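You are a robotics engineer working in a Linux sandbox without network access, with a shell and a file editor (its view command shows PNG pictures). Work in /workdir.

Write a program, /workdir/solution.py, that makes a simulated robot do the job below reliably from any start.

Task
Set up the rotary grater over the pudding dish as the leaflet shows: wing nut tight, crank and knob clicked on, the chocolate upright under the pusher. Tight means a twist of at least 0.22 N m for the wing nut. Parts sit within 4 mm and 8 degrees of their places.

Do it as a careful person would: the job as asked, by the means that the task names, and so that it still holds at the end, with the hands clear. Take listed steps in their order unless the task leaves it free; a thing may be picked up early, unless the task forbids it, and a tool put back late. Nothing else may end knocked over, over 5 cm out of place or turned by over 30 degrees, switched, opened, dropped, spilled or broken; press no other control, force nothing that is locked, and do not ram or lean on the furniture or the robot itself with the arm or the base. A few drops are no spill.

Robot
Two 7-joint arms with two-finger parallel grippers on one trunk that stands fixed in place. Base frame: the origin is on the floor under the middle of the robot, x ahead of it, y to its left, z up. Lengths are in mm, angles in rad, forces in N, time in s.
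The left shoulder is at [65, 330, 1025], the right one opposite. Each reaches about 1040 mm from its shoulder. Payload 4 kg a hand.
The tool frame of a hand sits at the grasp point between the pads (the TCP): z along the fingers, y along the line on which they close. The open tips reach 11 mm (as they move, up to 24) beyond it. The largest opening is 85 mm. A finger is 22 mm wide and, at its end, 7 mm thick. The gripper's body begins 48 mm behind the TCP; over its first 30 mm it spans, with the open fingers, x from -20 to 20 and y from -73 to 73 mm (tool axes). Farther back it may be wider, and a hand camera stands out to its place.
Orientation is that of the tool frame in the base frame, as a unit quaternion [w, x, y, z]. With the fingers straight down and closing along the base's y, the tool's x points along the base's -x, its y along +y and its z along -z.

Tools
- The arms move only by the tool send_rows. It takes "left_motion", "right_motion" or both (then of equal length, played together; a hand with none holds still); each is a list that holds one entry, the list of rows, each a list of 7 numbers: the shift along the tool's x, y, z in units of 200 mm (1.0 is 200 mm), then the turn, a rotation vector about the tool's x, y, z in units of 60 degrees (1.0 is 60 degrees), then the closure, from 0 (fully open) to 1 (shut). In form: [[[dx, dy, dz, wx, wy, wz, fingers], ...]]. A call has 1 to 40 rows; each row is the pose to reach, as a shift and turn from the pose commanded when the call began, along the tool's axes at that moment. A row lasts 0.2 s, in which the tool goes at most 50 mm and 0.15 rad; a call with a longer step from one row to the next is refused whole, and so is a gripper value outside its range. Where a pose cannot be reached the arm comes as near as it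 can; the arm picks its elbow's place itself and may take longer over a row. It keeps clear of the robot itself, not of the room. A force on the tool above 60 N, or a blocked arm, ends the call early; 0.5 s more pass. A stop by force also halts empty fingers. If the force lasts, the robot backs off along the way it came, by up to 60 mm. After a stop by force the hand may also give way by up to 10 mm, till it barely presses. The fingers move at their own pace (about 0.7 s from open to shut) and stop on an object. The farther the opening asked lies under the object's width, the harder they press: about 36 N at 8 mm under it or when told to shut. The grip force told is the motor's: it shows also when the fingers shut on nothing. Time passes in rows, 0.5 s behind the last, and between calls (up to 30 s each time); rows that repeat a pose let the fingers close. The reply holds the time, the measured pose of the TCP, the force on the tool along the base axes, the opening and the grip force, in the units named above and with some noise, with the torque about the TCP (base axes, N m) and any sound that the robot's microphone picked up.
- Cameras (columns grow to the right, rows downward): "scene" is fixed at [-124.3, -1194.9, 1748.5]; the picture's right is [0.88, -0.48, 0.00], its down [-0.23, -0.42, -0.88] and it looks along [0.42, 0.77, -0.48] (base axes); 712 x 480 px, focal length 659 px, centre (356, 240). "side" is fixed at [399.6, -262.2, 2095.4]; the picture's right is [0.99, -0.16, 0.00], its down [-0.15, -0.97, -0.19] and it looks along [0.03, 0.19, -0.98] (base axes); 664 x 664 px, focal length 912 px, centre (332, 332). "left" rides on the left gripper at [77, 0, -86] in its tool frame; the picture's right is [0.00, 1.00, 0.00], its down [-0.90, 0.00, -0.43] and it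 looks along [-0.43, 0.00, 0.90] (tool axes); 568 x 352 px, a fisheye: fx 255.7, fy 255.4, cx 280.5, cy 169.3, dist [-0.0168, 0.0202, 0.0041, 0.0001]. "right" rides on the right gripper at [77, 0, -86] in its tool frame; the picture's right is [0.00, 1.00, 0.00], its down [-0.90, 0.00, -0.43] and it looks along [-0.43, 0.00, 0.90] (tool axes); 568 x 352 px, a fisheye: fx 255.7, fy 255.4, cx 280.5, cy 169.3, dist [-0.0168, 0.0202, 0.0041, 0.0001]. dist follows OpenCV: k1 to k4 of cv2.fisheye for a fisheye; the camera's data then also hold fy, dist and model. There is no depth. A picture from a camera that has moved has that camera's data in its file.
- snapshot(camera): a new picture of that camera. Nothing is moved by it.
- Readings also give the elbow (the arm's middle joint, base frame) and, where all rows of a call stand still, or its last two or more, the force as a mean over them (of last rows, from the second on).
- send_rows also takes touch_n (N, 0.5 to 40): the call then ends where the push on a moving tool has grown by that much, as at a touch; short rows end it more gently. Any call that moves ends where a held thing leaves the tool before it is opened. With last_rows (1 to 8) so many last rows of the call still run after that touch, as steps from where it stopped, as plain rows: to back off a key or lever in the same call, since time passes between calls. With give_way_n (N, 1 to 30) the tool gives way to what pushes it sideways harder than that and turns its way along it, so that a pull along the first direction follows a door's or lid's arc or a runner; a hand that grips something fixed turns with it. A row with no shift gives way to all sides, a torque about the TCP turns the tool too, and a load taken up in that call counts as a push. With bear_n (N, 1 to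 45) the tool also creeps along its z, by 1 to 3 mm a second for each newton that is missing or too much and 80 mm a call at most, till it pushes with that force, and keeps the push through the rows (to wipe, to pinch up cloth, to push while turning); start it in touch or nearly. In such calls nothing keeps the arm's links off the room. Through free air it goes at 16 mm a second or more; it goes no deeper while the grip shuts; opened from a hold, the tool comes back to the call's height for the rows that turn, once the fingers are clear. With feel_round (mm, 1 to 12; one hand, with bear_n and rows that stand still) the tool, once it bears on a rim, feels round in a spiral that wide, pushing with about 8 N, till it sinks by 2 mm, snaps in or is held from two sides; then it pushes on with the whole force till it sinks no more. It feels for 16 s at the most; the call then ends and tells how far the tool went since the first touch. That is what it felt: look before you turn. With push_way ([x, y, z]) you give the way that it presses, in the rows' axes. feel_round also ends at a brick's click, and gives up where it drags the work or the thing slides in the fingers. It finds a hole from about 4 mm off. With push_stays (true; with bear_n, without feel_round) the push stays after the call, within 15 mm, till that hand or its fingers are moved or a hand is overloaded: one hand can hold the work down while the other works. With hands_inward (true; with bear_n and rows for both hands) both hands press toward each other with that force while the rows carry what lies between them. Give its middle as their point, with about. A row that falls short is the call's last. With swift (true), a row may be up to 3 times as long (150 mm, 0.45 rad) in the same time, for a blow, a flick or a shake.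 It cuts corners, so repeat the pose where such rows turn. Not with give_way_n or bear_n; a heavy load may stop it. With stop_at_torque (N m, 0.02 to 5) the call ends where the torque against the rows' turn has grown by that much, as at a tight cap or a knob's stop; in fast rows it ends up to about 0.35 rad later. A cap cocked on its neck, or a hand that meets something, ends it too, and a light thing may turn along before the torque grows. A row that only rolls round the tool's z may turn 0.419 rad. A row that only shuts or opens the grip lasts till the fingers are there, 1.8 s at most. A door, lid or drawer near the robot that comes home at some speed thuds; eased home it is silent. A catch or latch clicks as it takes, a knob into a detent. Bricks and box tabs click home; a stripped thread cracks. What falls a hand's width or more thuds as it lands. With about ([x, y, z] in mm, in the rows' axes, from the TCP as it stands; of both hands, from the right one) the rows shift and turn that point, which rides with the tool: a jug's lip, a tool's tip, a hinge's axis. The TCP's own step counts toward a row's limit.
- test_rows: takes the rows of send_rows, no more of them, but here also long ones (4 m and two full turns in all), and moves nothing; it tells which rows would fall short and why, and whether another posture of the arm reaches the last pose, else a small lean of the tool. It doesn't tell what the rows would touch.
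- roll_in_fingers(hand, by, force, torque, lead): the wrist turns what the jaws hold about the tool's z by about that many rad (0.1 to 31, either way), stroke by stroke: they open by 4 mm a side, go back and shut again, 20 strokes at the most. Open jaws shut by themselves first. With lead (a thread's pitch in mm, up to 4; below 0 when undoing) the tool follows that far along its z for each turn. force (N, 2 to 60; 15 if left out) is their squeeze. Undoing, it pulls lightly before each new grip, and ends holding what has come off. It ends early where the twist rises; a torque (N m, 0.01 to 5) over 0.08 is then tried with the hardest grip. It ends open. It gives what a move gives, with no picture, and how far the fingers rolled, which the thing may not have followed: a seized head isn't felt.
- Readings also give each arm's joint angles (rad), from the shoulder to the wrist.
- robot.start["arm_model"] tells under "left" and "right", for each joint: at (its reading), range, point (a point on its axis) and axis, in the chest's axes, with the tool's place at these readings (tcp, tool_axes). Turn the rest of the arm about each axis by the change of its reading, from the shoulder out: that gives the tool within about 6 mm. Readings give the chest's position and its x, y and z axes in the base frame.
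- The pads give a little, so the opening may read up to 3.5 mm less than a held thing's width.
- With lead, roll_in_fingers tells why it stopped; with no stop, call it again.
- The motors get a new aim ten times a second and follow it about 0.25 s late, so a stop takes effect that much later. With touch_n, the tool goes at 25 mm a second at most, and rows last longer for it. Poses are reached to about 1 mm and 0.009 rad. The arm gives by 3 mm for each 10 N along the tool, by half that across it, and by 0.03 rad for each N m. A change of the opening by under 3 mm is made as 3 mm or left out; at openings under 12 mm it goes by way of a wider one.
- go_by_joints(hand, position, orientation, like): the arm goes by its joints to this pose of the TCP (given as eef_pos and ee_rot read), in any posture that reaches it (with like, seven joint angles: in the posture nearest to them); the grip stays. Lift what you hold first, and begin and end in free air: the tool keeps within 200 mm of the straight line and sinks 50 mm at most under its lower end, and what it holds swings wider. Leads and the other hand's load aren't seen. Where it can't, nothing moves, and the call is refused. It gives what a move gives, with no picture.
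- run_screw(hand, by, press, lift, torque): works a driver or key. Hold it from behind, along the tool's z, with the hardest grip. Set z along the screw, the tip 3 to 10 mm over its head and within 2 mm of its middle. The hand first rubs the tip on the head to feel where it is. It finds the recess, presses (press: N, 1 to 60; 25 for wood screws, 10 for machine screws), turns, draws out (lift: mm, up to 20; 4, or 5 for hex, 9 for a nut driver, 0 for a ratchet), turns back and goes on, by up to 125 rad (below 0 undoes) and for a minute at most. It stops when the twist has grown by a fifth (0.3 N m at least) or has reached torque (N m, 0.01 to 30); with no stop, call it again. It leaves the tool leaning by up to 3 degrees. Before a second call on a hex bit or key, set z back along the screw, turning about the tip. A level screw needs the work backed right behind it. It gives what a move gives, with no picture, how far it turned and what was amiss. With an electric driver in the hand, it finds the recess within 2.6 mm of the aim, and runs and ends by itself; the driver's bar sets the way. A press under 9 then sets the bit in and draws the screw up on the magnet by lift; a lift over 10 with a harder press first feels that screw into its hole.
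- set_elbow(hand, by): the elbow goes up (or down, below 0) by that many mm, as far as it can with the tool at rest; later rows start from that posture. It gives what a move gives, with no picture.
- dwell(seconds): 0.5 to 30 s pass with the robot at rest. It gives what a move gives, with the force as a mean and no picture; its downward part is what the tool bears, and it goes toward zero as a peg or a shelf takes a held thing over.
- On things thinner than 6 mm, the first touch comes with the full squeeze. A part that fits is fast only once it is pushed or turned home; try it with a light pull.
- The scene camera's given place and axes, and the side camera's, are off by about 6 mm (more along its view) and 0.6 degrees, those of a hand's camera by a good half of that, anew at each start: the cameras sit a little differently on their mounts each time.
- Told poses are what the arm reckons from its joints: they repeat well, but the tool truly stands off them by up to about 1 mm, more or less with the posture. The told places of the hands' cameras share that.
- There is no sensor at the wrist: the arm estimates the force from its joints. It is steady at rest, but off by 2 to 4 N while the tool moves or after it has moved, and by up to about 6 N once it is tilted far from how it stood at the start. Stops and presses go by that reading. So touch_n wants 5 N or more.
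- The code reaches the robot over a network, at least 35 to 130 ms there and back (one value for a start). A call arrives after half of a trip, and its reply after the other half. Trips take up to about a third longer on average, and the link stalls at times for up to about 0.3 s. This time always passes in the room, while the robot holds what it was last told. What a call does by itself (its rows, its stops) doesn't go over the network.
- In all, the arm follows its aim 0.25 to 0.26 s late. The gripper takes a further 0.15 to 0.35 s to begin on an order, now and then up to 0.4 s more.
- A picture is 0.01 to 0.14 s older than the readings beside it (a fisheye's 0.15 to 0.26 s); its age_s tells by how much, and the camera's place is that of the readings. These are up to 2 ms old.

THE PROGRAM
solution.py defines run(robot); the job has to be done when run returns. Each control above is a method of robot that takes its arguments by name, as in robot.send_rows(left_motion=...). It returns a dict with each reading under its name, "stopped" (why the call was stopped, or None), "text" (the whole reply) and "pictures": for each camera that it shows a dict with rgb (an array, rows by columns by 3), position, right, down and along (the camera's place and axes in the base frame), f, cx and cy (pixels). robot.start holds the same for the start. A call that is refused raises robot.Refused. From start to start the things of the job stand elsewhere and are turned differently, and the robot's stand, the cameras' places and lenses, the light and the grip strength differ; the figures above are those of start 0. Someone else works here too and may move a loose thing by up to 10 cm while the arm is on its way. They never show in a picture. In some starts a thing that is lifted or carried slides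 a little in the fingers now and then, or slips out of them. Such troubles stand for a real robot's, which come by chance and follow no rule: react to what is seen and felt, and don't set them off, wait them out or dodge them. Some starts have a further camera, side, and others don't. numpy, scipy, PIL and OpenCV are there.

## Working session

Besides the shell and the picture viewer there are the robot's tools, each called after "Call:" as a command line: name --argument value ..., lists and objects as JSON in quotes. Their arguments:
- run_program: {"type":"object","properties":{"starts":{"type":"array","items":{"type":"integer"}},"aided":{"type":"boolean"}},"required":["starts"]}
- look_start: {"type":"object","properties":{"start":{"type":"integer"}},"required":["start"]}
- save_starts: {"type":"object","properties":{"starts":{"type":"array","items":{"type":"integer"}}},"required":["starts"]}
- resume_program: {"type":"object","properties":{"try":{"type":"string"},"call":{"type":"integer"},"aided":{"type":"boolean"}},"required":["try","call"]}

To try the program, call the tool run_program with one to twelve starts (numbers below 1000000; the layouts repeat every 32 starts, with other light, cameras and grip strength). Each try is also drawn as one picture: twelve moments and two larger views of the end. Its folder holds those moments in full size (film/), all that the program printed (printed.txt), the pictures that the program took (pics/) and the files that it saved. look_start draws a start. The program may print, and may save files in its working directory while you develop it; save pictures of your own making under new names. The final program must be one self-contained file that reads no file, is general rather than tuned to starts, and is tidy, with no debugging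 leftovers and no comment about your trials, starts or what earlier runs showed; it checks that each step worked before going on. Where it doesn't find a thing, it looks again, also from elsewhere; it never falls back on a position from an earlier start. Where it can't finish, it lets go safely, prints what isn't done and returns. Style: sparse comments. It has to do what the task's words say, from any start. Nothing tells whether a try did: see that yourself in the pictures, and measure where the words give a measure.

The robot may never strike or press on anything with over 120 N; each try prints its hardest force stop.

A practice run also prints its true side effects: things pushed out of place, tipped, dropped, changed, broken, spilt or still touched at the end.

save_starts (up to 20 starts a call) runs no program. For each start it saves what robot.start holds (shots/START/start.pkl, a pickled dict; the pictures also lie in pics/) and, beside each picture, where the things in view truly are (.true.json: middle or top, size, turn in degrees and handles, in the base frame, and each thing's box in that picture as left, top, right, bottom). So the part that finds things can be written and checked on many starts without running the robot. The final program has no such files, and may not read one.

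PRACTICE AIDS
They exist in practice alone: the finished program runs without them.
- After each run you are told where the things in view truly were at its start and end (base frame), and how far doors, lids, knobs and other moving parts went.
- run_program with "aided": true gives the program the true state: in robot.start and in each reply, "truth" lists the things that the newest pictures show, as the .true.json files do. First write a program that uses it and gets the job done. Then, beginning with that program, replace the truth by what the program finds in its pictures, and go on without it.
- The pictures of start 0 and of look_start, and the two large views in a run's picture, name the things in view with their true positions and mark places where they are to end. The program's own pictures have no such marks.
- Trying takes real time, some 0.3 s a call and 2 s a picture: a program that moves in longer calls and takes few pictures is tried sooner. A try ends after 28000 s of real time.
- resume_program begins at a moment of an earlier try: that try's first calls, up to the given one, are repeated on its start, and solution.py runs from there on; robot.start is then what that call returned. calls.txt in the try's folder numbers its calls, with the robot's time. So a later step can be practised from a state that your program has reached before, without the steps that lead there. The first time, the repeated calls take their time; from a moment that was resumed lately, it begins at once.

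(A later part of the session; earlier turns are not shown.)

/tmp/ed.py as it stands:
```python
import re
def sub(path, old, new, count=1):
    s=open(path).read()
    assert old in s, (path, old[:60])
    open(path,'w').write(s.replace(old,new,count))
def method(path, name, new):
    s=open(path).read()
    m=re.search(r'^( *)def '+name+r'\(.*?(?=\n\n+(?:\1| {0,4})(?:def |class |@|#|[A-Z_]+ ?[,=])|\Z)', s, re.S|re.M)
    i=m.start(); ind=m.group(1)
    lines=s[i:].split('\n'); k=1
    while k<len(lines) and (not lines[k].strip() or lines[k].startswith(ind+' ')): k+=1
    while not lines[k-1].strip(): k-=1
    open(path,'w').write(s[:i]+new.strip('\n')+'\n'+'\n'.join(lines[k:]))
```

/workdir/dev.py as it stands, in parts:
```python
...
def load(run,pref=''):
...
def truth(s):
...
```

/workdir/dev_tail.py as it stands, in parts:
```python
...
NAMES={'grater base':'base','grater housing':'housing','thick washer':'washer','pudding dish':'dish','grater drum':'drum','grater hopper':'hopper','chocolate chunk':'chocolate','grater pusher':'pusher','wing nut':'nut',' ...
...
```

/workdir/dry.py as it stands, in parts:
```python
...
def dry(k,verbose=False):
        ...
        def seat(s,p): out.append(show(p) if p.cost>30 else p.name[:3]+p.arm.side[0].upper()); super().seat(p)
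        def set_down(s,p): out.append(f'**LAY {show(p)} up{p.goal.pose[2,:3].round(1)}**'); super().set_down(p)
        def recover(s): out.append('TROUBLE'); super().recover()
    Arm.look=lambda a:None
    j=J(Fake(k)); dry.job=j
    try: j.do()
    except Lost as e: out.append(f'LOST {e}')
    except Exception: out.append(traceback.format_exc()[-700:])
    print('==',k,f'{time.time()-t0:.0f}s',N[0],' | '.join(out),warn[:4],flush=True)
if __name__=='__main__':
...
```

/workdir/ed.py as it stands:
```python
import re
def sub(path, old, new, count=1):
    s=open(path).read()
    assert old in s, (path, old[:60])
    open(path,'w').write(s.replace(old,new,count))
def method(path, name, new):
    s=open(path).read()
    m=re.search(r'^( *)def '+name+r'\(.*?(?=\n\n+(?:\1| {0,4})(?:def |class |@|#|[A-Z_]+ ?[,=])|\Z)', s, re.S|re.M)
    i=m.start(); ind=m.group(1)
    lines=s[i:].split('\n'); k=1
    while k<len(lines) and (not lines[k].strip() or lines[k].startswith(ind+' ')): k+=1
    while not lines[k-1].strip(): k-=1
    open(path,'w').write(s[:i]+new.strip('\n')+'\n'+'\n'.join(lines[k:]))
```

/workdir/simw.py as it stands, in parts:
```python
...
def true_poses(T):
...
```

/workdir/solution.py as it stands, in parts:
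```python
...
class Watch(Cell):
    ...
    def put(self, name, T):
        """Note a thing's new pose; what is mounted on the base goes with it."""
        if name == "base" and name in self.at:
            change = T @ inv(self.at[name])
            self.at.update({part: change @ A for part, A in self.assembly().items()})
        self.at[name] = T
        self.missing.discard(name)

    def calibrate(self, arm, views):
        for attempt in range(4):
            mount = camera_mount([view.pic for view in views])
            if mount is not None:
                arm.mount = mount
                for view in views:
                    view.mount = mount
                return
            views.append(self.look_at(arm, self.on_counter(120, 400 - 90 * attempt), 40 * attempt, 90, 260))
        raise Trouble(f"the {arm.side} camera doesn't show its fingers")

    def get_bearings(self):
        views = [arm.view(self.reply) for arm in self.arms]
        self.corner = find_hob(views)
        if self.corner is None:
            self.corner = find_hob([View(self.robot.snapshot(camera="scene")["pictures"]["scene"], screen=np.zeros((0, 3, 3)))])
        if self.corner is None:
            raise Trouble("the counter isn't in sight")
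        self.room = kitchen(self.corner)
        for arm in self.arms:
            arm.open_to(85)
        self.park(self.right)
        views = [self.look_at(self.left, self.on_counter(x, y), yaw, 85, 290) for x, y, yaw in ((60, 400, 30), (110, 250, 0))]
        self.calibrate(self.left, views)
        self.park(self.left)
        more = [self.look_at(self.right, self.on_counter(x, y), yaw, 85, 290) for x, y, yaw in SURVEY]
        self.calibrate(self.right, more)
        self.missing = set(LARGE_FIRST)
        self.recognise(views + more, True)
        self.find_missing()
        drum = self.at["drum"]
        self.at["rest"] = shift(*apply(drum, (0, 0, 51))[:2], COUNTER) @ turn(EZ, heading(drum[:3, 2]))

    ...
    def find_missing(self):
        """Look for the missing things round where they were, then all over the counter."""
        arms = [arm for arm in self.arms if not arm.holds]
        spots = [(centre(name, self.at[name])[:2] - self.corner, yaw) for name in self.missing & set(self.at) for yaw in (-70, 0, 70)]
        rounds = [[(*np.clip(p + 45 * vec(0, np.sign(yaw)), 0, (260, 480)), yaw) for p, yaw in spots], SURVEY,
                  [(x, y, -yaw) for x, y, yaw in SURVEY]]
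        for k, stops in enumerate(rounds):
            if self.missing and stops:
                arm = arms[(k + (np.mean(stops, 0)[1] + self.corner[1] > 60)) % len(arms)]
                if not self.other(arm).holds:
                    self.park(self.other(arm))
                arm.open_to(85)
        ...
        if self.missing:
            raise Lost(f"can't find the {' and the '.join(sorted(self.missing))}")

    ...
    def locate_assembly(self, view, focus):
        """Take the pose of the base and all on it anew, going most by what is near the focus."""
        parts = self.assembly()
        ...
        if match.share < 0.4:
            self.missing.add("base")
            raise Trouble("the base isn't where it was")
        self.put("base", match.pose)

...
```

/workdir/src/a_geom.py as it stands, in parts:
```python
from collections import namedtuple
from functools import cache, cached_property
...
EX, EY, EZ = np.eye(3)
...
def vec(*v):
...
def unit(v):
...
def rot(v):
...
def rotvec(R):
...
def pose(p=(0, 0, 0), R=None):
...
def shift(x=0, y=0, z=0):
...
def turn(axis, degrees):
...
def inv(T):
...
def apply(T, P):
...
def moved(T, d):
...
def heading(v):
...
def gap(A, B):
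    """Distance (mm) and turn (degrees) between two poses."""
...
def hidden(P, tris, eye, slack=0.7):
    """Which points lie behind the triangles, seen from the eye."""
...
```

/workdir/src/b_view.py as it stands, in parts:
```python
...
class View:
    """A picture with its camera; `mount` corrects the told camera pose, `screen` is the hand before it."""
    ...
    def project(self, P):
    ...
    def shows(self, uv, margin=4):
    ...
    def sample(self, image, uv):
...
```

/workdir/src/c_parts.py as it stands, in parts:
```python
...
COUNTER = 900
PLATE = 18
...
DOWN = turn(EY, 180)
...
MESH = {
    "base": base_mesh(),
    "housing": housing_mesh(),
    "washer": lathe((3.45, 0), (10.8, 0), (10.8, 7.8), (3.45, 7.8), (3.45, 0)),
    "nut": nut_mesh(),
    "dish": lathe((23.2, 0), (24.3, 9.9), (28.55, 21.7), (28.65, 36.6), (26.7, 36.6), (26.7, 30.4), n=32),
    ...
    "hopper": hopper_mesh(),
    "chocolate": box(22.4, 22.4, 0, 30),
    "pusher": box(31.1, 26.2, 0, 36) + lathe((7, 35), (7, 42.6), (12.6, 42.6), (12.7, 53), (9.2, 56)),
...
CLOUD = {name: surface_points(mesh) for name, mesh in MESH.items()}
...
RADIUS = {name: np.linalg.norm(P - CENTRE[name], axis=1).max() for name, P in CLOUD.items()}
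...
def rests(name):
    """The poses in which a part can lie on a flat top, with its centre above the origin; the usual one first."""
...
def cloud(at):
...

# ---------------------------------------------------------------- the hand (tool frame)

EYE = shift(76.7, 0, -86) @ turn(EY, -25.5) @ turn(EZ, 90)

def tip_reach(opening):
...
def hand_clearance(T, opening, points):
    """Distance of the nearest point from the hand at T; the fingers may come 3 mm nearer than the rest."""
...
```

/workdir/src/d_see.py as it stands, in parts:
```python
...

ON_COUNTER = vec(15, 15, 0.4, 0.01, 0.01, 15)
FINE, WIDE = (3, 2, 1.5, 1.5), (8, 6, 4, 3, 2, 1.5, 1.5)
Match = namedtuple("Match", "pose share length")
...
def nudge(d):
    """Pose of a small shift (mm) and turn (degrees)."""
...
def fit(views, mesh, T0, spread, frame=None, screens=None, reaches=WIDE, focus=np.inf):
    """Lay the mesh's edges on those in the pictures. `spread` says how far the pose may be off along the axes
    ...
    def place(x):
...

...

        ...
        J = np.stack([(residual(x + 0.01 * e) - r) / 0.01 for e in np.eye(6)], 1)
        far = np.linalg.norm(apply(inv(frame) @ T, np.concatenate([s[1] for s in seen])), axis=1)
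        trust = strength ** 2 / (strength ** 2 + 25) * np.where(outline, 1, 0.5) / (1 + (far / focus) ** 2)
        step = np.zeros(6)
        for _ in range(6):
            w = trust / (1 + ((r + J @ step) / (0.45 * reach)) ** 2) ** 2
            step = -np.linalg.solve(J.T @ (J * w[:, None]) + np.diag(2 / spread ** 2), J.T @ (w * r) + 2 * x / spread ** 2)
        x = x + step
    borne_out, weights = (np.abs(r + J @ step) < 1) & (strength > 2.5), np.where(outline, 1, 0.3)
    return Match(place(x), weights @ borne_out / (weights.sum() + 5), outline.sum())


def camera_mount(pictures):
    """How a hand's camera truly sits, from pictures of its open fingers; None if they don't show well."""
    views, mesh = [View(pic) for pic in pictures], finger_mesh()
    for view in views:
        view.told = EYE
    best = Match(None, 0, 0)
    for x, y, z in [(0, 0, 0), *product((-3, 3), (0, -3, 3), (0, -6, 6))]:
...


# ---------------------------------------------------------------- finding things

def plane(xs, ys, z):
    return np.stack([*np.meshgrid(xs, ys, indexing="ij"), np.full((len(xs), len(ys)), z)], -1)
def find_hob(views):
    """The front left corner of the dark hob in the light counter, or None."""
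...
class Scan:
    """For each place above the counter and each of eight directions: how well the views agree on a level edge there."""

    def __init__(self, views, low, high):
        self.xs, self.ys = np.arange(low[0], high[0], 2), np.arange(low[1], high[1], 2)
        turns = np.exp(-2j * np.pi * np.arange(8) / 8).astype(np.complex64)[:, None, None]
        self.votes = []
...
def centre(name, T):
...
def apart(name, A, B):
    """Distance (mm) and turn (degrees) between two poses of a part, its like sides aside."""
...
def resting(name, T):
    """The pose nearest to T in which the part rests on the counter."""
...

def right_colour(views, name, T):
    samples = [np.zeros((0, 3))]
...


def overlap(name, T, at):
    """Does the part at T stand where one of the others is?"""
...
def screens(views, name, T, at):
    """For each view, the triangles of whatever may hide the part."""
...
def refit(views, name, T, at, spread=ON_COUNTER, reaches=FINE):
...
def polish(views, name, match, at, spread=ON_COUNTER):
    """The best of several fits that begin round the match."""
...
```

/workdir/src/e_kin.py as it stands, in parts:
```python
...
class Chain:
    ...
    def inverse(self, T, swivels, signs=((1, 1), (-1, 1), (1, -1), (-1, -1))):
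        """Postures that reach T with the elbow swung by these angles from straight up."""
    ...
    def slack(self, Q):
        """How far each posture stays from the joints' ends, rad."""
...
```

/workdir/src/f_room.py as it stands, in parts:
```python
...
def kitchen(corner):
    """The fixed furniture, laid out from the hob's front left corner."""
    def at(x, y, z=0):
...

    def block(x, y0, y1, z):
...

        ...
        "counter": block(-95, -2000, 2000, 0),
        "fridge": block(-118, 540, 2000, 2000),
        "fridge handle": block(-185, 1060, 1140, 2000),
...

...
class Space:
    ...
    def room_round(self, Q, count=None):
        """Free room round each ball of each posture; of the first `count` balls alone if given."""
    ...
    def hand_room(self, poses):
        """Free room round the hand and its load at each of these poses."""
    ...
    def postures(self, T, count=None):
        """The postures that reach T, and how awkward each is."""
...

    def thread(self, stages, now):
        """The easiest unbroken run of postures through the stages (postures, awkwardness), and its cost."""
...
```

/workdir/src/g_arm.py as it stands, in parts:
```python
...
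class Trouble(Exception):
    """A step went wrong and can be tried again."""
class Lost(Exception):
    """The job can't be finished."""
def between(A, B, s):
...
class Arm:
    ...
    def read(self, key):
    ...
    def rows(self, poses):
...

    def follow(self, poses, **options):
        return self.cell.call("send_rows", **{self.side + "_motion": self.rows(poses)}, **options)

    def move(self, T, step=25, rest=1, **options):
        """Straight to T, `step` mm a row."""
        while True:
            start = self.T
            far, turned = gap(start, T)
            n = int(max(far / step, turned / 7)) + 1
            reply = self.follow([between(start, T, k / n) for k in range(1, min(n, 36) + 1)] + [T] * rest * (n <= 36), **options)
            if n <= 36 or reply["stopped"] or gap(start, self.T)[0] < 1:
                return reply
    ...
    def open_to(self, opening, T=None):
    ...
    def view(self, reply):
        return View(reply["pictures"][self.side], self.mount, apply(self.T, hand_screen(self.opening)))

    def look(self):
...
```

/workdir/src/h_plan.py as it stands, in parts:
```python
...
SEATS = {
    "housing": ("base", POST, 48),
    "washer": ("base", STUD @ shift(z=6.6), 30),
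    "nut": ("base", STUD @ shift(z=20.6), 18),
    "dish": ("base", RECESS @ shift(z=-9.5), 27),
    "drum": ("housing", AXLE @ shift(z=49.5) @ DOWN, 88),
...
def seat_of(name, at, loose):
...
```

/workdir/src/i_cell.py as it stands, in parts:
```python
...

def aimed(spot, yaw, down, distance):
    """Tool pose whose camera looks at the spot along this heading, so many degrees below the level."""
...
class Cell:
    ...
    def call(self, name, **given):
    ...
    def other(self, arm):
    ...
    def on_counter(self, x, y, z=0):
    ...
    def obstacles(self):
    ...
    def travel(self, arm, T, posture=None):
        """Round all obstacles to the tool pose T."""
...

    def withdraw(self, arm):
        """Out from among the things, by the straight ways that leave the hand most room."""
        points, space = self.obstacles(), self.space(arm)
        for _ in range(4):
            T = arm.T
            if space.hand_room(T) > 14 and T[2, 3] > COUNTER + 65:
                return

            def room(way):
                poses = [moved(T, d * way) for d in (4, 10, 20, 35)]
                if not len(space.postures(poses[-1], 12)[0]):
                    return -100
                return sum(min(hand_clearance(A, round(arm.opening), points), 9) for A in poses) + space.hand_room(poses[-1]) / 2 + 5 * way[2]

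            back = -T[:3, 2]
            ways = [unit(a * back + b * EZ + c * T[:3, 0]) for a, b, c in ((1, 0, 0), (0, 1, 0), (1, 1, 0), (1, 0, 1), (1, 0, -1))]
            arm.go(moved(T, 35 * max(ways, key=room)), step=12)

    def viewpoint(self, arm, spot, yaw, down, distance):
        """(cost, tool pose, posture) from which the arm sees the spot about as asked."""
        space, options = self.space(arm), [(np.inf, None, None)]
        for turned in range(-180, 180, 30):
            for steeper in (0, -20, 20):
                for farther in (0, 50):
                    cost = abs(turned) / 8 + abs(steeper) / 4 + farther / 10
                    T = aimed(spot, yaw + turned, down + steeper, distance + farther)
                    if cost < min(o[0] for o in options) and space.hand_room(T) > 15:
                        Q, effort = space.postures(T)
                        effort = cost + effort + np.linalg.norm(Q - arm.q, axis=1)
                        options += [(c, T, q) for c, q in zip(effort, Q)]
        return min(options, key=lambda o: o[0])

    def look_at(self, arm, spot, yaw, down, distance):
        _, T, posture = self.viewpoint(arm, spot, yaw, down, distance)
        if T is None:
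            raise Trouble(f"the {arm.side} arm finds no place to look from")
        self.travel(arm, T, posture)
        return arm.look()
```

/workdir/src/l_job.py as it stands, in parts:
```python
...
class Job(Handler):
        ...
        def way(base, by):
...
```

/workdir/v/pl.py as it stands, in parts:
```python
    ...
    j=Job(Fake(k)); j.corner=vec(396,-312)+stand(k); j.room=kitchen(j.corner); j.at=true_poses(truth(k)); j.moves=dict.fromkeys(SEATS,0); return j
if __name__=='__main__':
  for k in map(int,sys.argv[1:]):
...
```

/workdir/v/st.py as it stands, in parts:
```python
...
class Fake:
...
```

```bash
cd /workdir; cp -r src src_031; ./py - <<'E'
from ed import *
f='src/b_view.py'
method(f,'sees','''
    def blind(self, points):
        """The pixels that show the hand, or the things that these points cover."""
        mask, uv = np.zeros_like(self.behind_hand), self.project(points)
        u, v = uv[self.shows(uv, 0)].round().astype(int).T
        mask[v, u] = 1
        return self.behind_hand | cv2.erode(cv2.dilate(mask, np.ones((13, 13), np.uint8)), np.ones((9, 9), np.uint8))

    def sees(self, uv, blind=None):
        """Which places of the picture show what lies beyond the hand."""
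        return self.shows(uv) & (self.sample(self.behind_hand if blind is None else blind, uv) == 0)
''')
f='src/c_parts.py'
sub(f,'''

# ---------------------------------------------------------------- the hand (tool frame)''','''

def scene(at):
    meshes = [MESH[name].at(T) for name, T in at.items()]
    return sum(meshes[1:], meshes[0])


# ---------------------------------------------------------------- the hand (tool frame)''')
f='src/d_see.py'
sub(f,'ON_COUNTER = vec(15, 15, 0.4, 0.01, 0.01, 15)','ON_COUNTER = vec(15, 15, 0.2, 0.01, 0.01, 15)')
sub(f,'''        far = np.linalg.norm(apply(inv(frame) @ T, np.concatenate([s[1] for s in seen])), axis=1)
        trust = strength ** 2 / (strength ** 2 + 25) * np.where(outline, 1, 0.5) / (1 + (far / focus) ** 2)
''','''        far = np.linalg.norm(apply(inv(frame) @ T, np.concatenate([s[1] for s in seen])), axis=1)
        depth = np.concatenate([np.linalg.norm(apply(T, P) - view.T[:3, 3], axis=1) for view, P, *_ in seen])
        worth = np.minimum(depth / 100, 1) ** 3 / (1 + (far / focus) ** 2)
        trust = strength ** 2 / (strength ** 2 + 25) * np.where(outline, 1, 0.5) * worth
''')
sub(f,'''    borne_out, weights = (np.abs(r + J @ step) < 1) & (strength > 2.5), np.where(outline, 1, 0.3)
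    return Match(place(x), weights @ borne_out / (weights.sum() + 5), outline.sum())''','''    borne_out = (np.abs(r + J @ step) < np.maximum(1, 130 / depth)) & (strength > 2.5)
    weights = np.where(outline, 1, 0.3) * worth
    return Match(place(x), weights @ borne_out / (weights.sum() + 5), outline @ worth)''')
sub(f,'''

# ---------------------------------------------------------------- finding things''','''

def camera_lean(views, at):
    """The mount, turned about the fingertips so that the things too lie where the pictures show them."""
    mesh, tips, turns = scene(at), shift(z=5), [np.zeros(3)]
    for view in views:
        frame = view.told @ inv(EYE) @ tips
        match = fit([view], mesh, np.eye(4), vec(0.3, 0.3, 0.3, 0.6, 0.6, 0.6), frame, [[view.screen]])
        turns += [rotvec(inv(frame) @ match.pose @ frame)] * 2 * int(match.share > 0.5)
    return inv(EYE) @ tips @ pose(R=rot(-np.mean(turns, 0))) @ inv(tips) @ EYE @ views[0].mount


# ---------------------------------------------------------------- finding things''')
sub(f,'''    """For each place above the counter and each of eight directions: how well the views agree on a level edge there."""

    def __init__(self, views, low, high):
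        self.xs, self.ys = np.arange(low[0], high[0], 2), np.arange(low[1], high[1], 2)
''','''    """For each place above the counter and each of eight directions: how well the views agree on a level edge there,
    the known things aside."""

    def __init__(self, views, low, high, known):
        self.xs, self.ys = np.arange(low[0], high[0], 2), np.arange(low[1], high[1], 2)
        points = cloud(known)
        masks = [view.blind(points) for view in views]
''')
sub(f,'''            for view in views:
                uv = view.project(P)
                seen, flat = view.sees(uv), view''','''            for view, mask in zip(views, masks):
                uv = view.project(P)
                seen, flat = view.sees(uv, mask), view''')
sub(f,"            for _ in range(4):\n                i, j","            for _ in range(8):\n                i, j")
method(f,'right_colour','''
def right_colour(views, name, T, at):
    samples = [np.zeros((0, 3))]
    for view, hiding in zip(views, screens(views, name, T, at)):
        P = apply(T, CLOUD[name][::3])
        uv = view.project(P)[None]
        seen = view.sees(uv)
        for tris in hiding[1:]:
            seen &= ~hidden(P, tris, view.T[:3, 3])
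        r, g, _ = view.sample(view.rgb, uv)[seen].T
        samples.append(np.c_[(r - g) / (r + g + 1), view.sample(view.channels, uv)[seen][:, :2]])
    samples = np.concatenate(samples)
    if not len(samples):
        return False
    red, light, _ = np.median(samples, 0)
    if name in ("base", "crank", "pusher"):
        return red > 0.2
    return red < 0.27 and (light < 68 if name in ("washer", "knob", "chocolate") else light > 35 or name == "dish")
''')
method(f,'search','''
def search(scan, views, name, at, ways, ruled_out):
    """The best match for a part among the things `at` their poses, for these ways to lie (rest, height of the top)."""
    guesses = sorted((g for way in ways for g in scan.guesses(name, *way)), key=lambda g: -g[0])
    tried, matches = list(ruled_out), [Match(None, 0, 0)]
    for score, T in guesses:
        if len(matches) > 5 + len(ways) or score < 0.1:
            break
        if any(far < 7 and turned < 25 for far, turned in (apart(name, T, A) for A in tried)):
            continue
        tried.append(T)
        if right_colour(views, name, T, at) and not overlap(name, T, at):
            match = refit(views, name, T, at)
            matches += [match] * int(match.length > 1.5 * RADIUS[name])
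    return polish(views, name, max(matches, key=share), at) if len(matches) > 1 else matches[0]
''')

f='src/f_room.py'
sub(f,'block(-118, 540, 2000, 2000)','block(-118, 537, 2000, 2000)')
sub(f,'''    def thread(self''','''    def link_room(self, T, now):
        """Free room round the arm's links when the tool has gone straight to T from the posture `now`."""
        Q = self.chain.inverse(T, np.arange(-160, 161, 5))
        Q = Q[self.chain.slack(Q) > 0] if len(Q) else Q
        far = np.linalg.norm(Q - now, axis=1)
        return self.room_round(Q[far.argmin()][None], 12).min() if len(Q) and far.min() < 1 else -20

    def thread(self''')

f='src/g_arm.py'
method(f,'follow','''
    def follow(self, poses, **options):
        """Through these poses, a row each; more rows where a step is too long for one."""
        path = []
        for A, B in zip([self.T, *poses], poses):
            far, turned = gap(A, B)
            n = int(max(far / 45, turned / 8.2)) + 1
            path += [between(A, B, k / n) for k in range(1, n + 1)]
        reply = self.cell.call("send_rows", **{self.side + "_motion": self.rows(path[:40])}, **options)
        return reply if len(path) <= 40 or self.mishap(reply) else self.follow(path[40:], **options)
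''')
method(f,'move','''
    def move(self, T, step=25, rest=1, **options):
        """Straight to T, `step` mm a row."""
        far, turned = gap(self.T, T)
        n = int(max(far / step, turned / 7)) + 1
        return self.follow([between(self.T, T, k / n) for k in range(1, n + 1)] + [T] * rest, **options)
''')
method(f,'check','''
    def mishap(self, reply):
        if self.holds and self.opening < self.width - 5:
            return f"the {self.holds} has slipped out of the fingers"
        if "out of reach" in reply["text"] or "leant on" in reply["text"]:
            return f"the {self.side} arm is hindered"
        return reply["stopped"]

    def check(self, reply):
        if self.mishap(reply):
            raise Trouble(self.mishap(reply))
''')

f='src/i_cell.py'
method(f,'withdraw','''
    def withdraw(self, arm):
        """Out from among the things, by the straight ways that leave hand and arm most room."""
        points, space = self.obstacles(), self.space(arm)
        for _ in range(4):
            T = arm.T
            if space.hand_room(T) > 14 and T[2, 3] > COUNTER + 65 and space.link_room(T, arm.q) > 8:
                return

            def room(way):
                poses = [moved(T, d * way) for d in (4, 10, 20, 35)]
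                close = sum(min(hand_clearance(A, round(arm.opening), points), 9) for A in poses)
                links = space.link_room(poses[-1], arm.q)
                return 2 * close + space.hand_room(poses[-1]) / 2 + 5 * way[2] + min(links, 25) / 2 + 6 * min(links - 10, 0)

            back, ahead = -T[:3, 2], unit(T[:3, 2] * vec(1, 1, 0))
            ways = [unit(way) for way in (back, EZ, back + EZ, back + T[:3, 0], back - T[:3, 0], EZ + ahead / 2, EZ - EY / 2)]
            arm.move(moved(T, 35 * max(ways, key=room)), step=10, touch_n=15)
''')
method(f,'viewpoint','''
    def viewpoint(self, arm, spot, yaw, down, distance):
        """(cost, tool pose, posture) from which the arm sees the spot about as asked, with nothing in between."""
        space, options = self.space(arm), [(np.inf, None, None)]
        for turned, steeper, farther in product(range(-180, 180, 30), (0, -20, 20), (0, 50)):
            T = aimed(spot, yaw + turned, down + steeper, distance + farther)
            sight = spot + np.arange(45, 140, 10)[:, None] * unit((T @ EYE)[:3, 3] - spot)
            cost = abs(turned) / 8 + abs(steeper) / 4 + farther / 10
            cost += 30 * (distance < 200 and space.things.query(sight)[0].min() < 15)
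            if cost < min(o[0] for o in options) and space.hand_room(T) > 15:
                Q, effort = space.postures(T)
                effort = cost + effort + np.linalg.norm(Q - arm.q, axis=1)
                options += [(c, T, q) for c, q in zip(effort, Q)]
        return min(options, key=lambda o: o[0])
''')
method(f,'look_at','''
    def look_at(self, arm, spot, yaw, down, distance):
        """A list with the picture, or an empty one if there is no place to take it from."""
        _, T, posture = self.viewpoint(arm, spot, yaw, down, distance)
        if T is None:
            return []
        self.travel(arm, T, posture)
        return [arm.look()]

    def survey(self, arm, stops):
        self.park(self.other(arm))
        arm.open_to(85)
        return [view for x, y, yaw in stops for view in self.look_at(arm, self.on_counter(x, y), yaw, 85, 290)]

    def look_closely(self, spot, yaw=0, down=70):
        """As look_at, from near, with the arm that gets there more easily."""
        arm = min(self.arms, key=lambda a: self.viewpoint(a, spot, yaw, down, 170)[0] + 10 * self.parked(a))
        self.park(self.other(arm))
        arm.open_to(85)
        return self.look_at(arm, spot, yaw, down, 170)
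''')
method(f,'park','''
    def parked(self, arm):
        return gap(arm.T, PARKED[arm.side])[0] < 10

    def park(self, arm):
        if not self.parked(arm):
            self.travel(arm, PARKED[arm.side])
''')
sub(f,'''def aimed(''','''PARKED = {side: pose((150, 300 * s, 1150)) @ turn(EZ, 90 * s) @ DOWN for side, s in (("left", 1), ("right", -1))}


def aimed(''')
E
cat > src/j_watch.py <<'E'


# ---------------------------------------------------------------- keeping track of the things

SURVEY = ((60, 100, -60), (200, 110, -45), (200, 270, 0), (190, 420, 45), (50, 420, 90), (50, 270, 30))
LEFT_SURVEY = ((60, 400, 30), (170, 440, -45), (110, 250, 0))
LARGE, SMALL = ("base", "housing", "drum", "dish", "hopper", "crank", "pusher"), ("chocolate", "knob", "washer", "nut")
NEAR_ALIKE = {"knob": shift(z=35) @ DOWN, "hopper": turn(EZ, 90), "pusher": turn(EZ, 90)}
IN_FINGERS, SLIPPED = vec(0.7, 0.3, 0.7, 0.5, 1.5, 0.5), vec(1.5, 0.4, 1.5, 1, 3, 1)


class Watch(Cell):
    def __init__(self, robot):
        super().__init__(robot)
        self.missing = set(LARGE + SMALL)

    def assembly(self):
        return {name: T for name, T in self.at.items() if name not in self.loose and name != "rest"}

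    def known(self):
        gone = self.missing | (set(self.assembly()) if "base" in self.missing else set())
        return {name: T for name, T in self.at.items() if name not in gone}

    def put(self, name, T):
        """Note a thing's new pose; what is mounted on the base goes with it."""
        if name == "base" and name in self.at:
            change = T @ inv(self.at[name])
            self.at.update({part: change @ A for part, A in self.assembly().items()})
        self.at[name] = T
        self.missing.discard(name)

    def calibrate(self, arm, views):
        for attempt in range(4):
            mount = camera_mount([view.pic for view in views]) if views else None
            if mount is not None:
                return self.remount(arm, views, mount)
            views += self.survey(arm, [(120, 400 - 90 * attempt, 40 * attempt)])
        raise Trouble(f"the {arm.side} camera doesn't show its fingers")

    def remount(self, arm, views, mount):
        arm.mount = mount
        for view in views:
            view.mount = mount

    def get_bearings(self):
        """Find the counter, tune the hands' cameras and find the parts."""
        self.corner = find_hob([arm.view(self.reply) for arm in self.arms])
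        if self.corner is None:
            self.corner = find_hob([View(self.robot.snapshot(camera="scene")["pictures"]["scene"], screen=np.zeros((0, 3, 3)))])
        if self.corner is None:
            raise Trouble("the counter isn't in sight")
        self.room, seen = kitchen(self.corner), {}
        for arm, stops in ((self.left, LEFT_SURVEY), (self.right, SURVEY)):
            seen[arm] = self.survey(arm, stops)
            self.calibrate(arm, seen[arm])
        views = seen[self.left] + seen[self.right]
        self.recognise(views, LARGE)
        for arm in (self.right, self.left, self.right) if self.at else ():
            self.remount(arm, seen[arm], camera_lean(seen[arm], self.at))
            for name, T in self.at.items():
                self.at[name] = refit(views, name, T, self.at).pose
        self.confirm_finds(self.recognise(views, LARGE) + self.recognise(views, SMALL))

    def recognise(self, views, names, any_way=False):
        """Search the pictures for those of these things that are missing; gives the doubtful finds."""
        names, doubtful = [name for name in names if name in self.missing], []
        if not names or not views:
            return doubtful
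        masked = {name: T for name, T in self.known().items() if name != "base" or not any_way}
        scan = Scan(views, self.corner + (-60, -60), self.corner + (330, 540), masked)
        for name in names:
            ways = [(k, 0) for k in range(len(rests(name)) if any_way or name == "knob" else 1)]
            ways += [(k, PLATE) for k, _ in ways if any_way and name != "base"]
            match = search(scan, views, name, self.known(), ways, self.ruled_out[name])
            if match.share > 0.5:
                self.put(name, match.pose)
                doubtful += [name] * int(match.share < 0.62 or any_way)
                if name == "drum" and "rest" not in self.at:
                    self.at["rest"] = shift(*apply(match.pose, (0, 0, 51))[:2], COUNTER) @ turn(EZ, heading(match.pose[:3, 2]))
        return doubtful

    def confirm_finds(self, names):
        for name in names:
            views = self.look_closely(centre(name, self.at[name]))
            if views and not self.locate(views[0], name):
                self.ruled_out[name].append(self.at[name])

    def find_missing(self):
        """Look for the missing things round where they were, then all over the counter."""
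        spots = [centre(name, self.at[name])[:2] - self.corner for name in self.missing & set(self.at)]
        near = [(*np.clip(p + (0, 45 * np.sign(yaw)), 0, (260, 480)), yaw) for p in spots for yaw in (-70, 0, 70)]
        arm = self.left if near and self.parked(self.right) else self.right
        rounds = [(arm, near), (self.other(arm), near), (self.right, SURVEY), (self.left, [(x, y, -yaw) for x, y, yaw in SURVEY])]
        views = []
        for arm, stops in rounds:
            if self.missing and stops:
                views = self.survey(arm, stops) + views[:6]
                for any_way in (False, True, True):
                    self.confirm_finds(self.recognise(views, LARGE + SMALL, any_way))
        self.ruled_out.clear()
        if self.missing:
            raise Lost(f"can't find the {' and the '.join(sorted(self.missing))}")

    def locate(self, view, name):
        """Take a loose part's pose anew from a close picture; false if it isn't there."""
        T = self.at[name]
        match = polish([view], name, refit([view], name, T, self.at, reaches=WIDE), self.at)
        if name in NEAR_ALIKE and (name != "knob" or abs(T[2, 2]) < 0.5):
            rival = moved(resting(name, match.pose @ NEAR_ALIKE[name]), PLATE * EZ * (centre(name, T)[2] > COUNTER + PLATE + 9))
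            match = max(match, polish([view], name, refit([view], name, rival, self.at), self.at), key=share)
        if match.share < 0.5 or not right_colour([view], name, match.pose, self.at):
            self.missing.add(name)
            return False
        self.put(name, match.pose)
        return True

    def locate_assembly(self, view, focus):
        """Take the pose of the base and all on it anew, going most by what is near the focus."""
        base = self.at["base"]
        parts = {name: inv(base) @ T for name, T in self.assembly().items()}
        firm = scene({name: T for name, T in parts.items() if name not in ("crank", "knob", "chocolate", "pusher")})
        hiding = [[view.screen] + [apply(T, MESH[name].tris) for name, T in self.at.items() if name not in parts or name == "crank"]]
        level = shift(*base[:2, 3], COUNTER) @ turn(EZ, heading(base[:3, 0]))
        match = fit([view], firm, level, vec(4, 4, 0.15, 0.03, 0.03, 1.5), pose(focus), hiding, WIDE, 60)
        if match.share > 0.4:
            self.put("base", match.pose)
        elif match.share < 0.22 and match.length > 25:
            self.missing.add("base")
            raise Trouble("the base isn't where it was")

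    def locate_in_hand(self, view, arm):
        """Take the held part's pose in the fingers anew; it may have slid down or turned between the pads."""
        name, T = arm.holds, arm.T
        mesh, hiding = MESH[name], screens([view], name, T @ arm.held, self.at)
        pads = T @ shift(z=tip_reach(arm.opening) - 8)
        match = fit([view], mesh, T @ arm.held, IN_FINGERS, pads, hiding, FINE)
        if match.share < 0.68:
            down = unit(-T[2, :3] * vec(1, 0, 1) + 0.01 * EZ)
            slides = [d * down for d in (0, 4, 8, 12, 17)] + [-4 * down, 4 * np.cross(EY, down), -4 * np.cross(EY, down)]
            best = 0.1
            for slide, turned, twisted in product(slides, (0, -8, 8, -18, 18), (0, -8, 8) if name == "knob" else (0,)):
                start = pads @ nudge(np.r_[slide, twisted, turned, 0]) @ inv(pads) @ T @ arm.held
                slipped = fit([view], mesh, start, SLIPPED, pads, hiding, WIDE[2:])
                far, swung = gap(inv(pads) @ slipped.pose @ inv(T @ arm.held) @ pads, np.eye(4))
                gain = slipped.share - match.share - min(0.015 * far + 0.01 * swung, 0.2)
                if gain > best and slipped.share > 0.5:
                    best, found = gain, slipped
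            match = found if best > 0.1 else match
        if match.share > 0.4:
            arm.held, self.at[name] = inv(T) @ match.pose, match.pose
        return match.share

    def locate_crank(self, views):
        """Take the crank's swing anew."""
        plumb = self.at["housing"] @ SEATS["crank"][1]
        hiding, best = screens(views, "crank", self.at["crank"], self.at), Match(self.at["crank"], 0, 0)
        hub = fit(views, MESH["crank"], self.at["crank"], vec(0.2, 0.5, 0.7, 0.3, 0.3, 0.1), plumb, hiding, WIDE[1:]).pose
        names = ["crank"] + ["knob"] * ("knob" not in self.loose)
        mesh = scene({name: SEATS[name][1] if name == "knob" else np.eye(4) for name in names})
        for swung in np.arange(-24, 24.1, 0.75):
            start = pose(hub[:3, 3], (plumb @ turn(EZ, swung))[:3, :3])
            match = fit(views, mesh, start, vec(0.1, 0.2, 0.4, 0.2, 0.2, 0.4), start, hiding, FINE[2:])
            best = max(best, match._replace(share=match.share - abs(swung) / 600), key=share)
        self.at.update({name: best.pose @ (SEATS[name][1] if name == "knob" else np.eye(4)) for name in names})
        return best

    def watch(self, view):
        """Notice if a thing in the picture has been moved."""
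        for name in self.loose - self.missing - {arm.holds for arm in self.arms} | {"base"}:
            T = self.at[name]
            if np.linalg.norm(centre(name, T) - view.T[:3, 3]) < 330:
                match = refit([view], name, T, self.at, reaches=WIDE)
                if match.length > 1.5 * RADIUS[name] + 10 and match.share < 0.2:
                    self.missing.add(name)
E
./py - <<'E'
from ed import *
sub('src/j_watch.py',"        self.missing = set(LARGE + SMALL)\n","        self.missing, self.ruled_out = set(LARGE + SMALL), defaultdict(list)\n")
sub('src/a_geom.py',"from collections import namedtuple","from collections import Counter, defaultdict, namedtuple")
E
ls runs | tr '\n' ' '
```

```text
003_start0 004_start0 005_start0 006_start0 007_start6 008_start0 009_start0 010_start0 011_start0 012_start0 013_start0 014_start0 015_start0 016_start0 017_start0 018_start0 019_start0 020_start0 021_start0 022_start0 023_start23 024_start0 025_start0 026_start0 027_start0 028_start0 029_start0 029_start11 029_start13 029_start18 029_start2 029_start23 029_start26 029_start28 029_start29 029_start3 029_start6 029_start9 030_start2 031_start11 031_start12 031_start13 031_start19 031_start2 031_start20 031_start23 031_start26 031_start3 031_start5 031_start8 031_start9 
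```

```bash
cd /workdir; cat > v/rp.py <<'E'
# offline replay of the perception on logged pictures: rp.py RUN:START ...
exec(open('v/st.py').read())
def mid(n): P=MESH[n].tris.reshape(-1,3); return (P.min(0)+P.max(0))/2
class RArm:
    def __init__(s,T,op,st): s.T=T; s.opening=op; _,_,s.holds,s.held,s.width=st
def replay(key,steps=True):
    k=int(key.split(':')[1]); S=load(key); j=Job(Fake(k)); sv=[(s,v) for s,v in S if s['tag'].startswith('get_b') or s['tag'].startswith('@')][:9]; t0=time.time()
    j.survey=lambda arm,stops:[v for s,v in sv if s['cam']==arm.side]; doubt=[]; j.confirm_finds=doubt.extend
    sh={}; s0=globals()['search']
    def srch(scan,views,name,*a): m=s0(scan,views,name,*a); sh[name]=m.share; return m
    globals()['search']=srch; j.get_bearings(); globals()['search']=s0
    tr=true_poses(truth(k%32)); e={n:centre(n,j.at[n])-centre(n,tr[n]) for n in j.at if n in tr and n!='rest'}
    print('==',key,f'{time.time()-t0:.0f}s','missing',j.missing,'doubt',doubt,'maxerr',max((round(float(np.linalg.norm(d)),1),n) for n,d in e.items()),'low',[(n,round(float(x),2)) for n,x in sh.items() if x<0.7],flush=True)
    mounts={a.side:a.mount for a in j.arms}
    for s,v in S if steps else ():
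        tag=s['tag'].split('@')[0]; st=s['state']; n=tag.split('_')[-1]
        if not tag.startswith(('take','aim')): continue
        v.mount=mounts[s['cam']]; j.at=dict(st['at']); j.loose=set(st['loose']); j.missing=set(); T={NAMES[t['name']]:t for t in s['truth'] if t['name'] in NAMES}
        j.arms=[RArm(s[c],s['op'][c=='right'],st['arms'][c]) for c in('right','left')]; arm=j.arms[s['cam']=='left']
        err=lambda n:(apply(j.at[n],mid(n))-T[n]['centre']).round(1) if n in T else None
        best=[]; f0=globals()['fit']
        def f(*a,**kw): best.append(f0(*a,**kw)); return best[-1]
        globals()['fit']=f; line=f"{s['tag']} {s['cam'][0]}"; t0=time.time(); bad=False
        if tag.startswith('take') and not arm.holds:
            ok=j.locate(v,n); x=max(m.share for m in best); line+=f' {ok} {x:.2f} {err(n)}'; bad=x<0.65 or np.abs(err(n)).max()>2.2
        elif arm.holds:
            x=j.locate_in_hand(v,arm); line+=f' hand {best[0].share:.2f}>{x:.2f} {err(n)}'
            try: j.locate_assembly(v,seat_of(n,j.at,j.loose)[:3,3]+0.4*SEATS[n][2]*seat_of(n,j.at,j.loose)[:3,2])
            except Trouble: line+=' TROUBLE'
            line+=f" base {best[-1].share:.2f}/{best[-1].length:.0f} {err('base')}"; bad=x<0.6 or best[-1].share<0.55 or (err('base') is not None and err(n) is not None and np.abs(err(n)-err('base')).max()>1.7)
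            if n=='knob': m=j.locate_crank([v]); line+=f" crank {m.share:.2f} sw {np.degrees(np.arcsin(m.pose[2,1])):.1f} {err('crank')}"; bad=True
        else: globals()['fit']=f0; continue
        globals()['fit']=f0; j.missing=set(); j.watch(v)
        if j.missing: line+=f' WATCH {j.missing}'; bad=True
        if bad: print('  ',re.sub(' +',' ',line).replace('[ ','['),f'{time.time()-t0:.1f}s',flush=True)
import re
if __name__=='__main__':
    for key in sys.argv[1:]: replay(key,key.startswith('31'))
E
export OMP_NUM_THREADS=1; (timeout 570 ./py v/rp.py 31:{2,5,8,9,11,12} 29:{0,6,18} > /tmp/p0.txt 2>&1 &  timeout 570 ./py v/rp.py 31:{3,13,19,20,23,26} 29:{28,29} > /tmp/p1.txt 2>&1; wait); cat /tmp/p0.txt /tmp/p1.txt
```

```text
== 31:2 20s missing set() doubt [] maxerr (1.4, 'pusher') low []
Traceback (most recent call last):
  File "/workdir/v/rp.py", line 38, in <module>
    for key in sys.argv[1:]: replay(key,key.startswith('31'))
                             ~~~~~~^^^^^^^^^^^^^^^^^^^^^^^^^^
  File "/workdir/v/rp.py", line 25, in replay
    ok=j.locate(v,n); x=max(m.share for m in best); line+=f' {ok} {x:.2f} {err(n)}'; bad=x<0.65 or np.abs(err(n)).max()>2.2
                        ~~~^^^^^^^^^^^^^^^^^^^^^^^
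ValueError: max() iterable argument is empty
== 31:3 20s missing set() doubt [] maxerr (1.2, 'housing') low []
Traceback (most recent call last):
  File "/workdir/v/rp.py", line 38, in <module>
    for key in sys.argv[1:]: replay(key,key.startswith('31'))
                             ~~~~~~^^^^^^^^^^^^^^^^^^^^^^^^^^
  File "/workdir/v/rp.py", line 25, in replay
    ok=j.locate(v,n); x=max(m.share for m in best); line+=f' {ok} {x:.2f} {err(n)}'; bad=x<0.65 or np.abs(err(n)).max()>2.2
                        ~~~^^^^^^^^^^^^^^^^^^^^^^^
ValueError: max() iterable argument is empty
```

```bash
cd /workdir; wc -l src/*.py; cat mk.sh
```

```text
  149 src/a_geom.py
  111 src/b_view.py
  161 src/c_parts.py
  250 src/d_see.py
   80 src/e_kin.py
  191 src/f_room.py
   92 src/g_arm.py
  238 src/h_plan.py
  135 src/i_cell.py
  174 src/j_watch.py
  100 src/k_handle.py
  325 src/l_job.py
 2006 total
#!/bin/sh
# mk.sh [final | RUNDIR CALL]
cd /workdir
if [ "$1" = final ]; then cat src/[a-z]_*.py > solution.py; exit; fi
cat src/[a-z]_*.py dev_tail.py > solution.py
if [ -n "$1" ]; then echo "RESUME = ('$1', $2)" >> solution.py; fi
```

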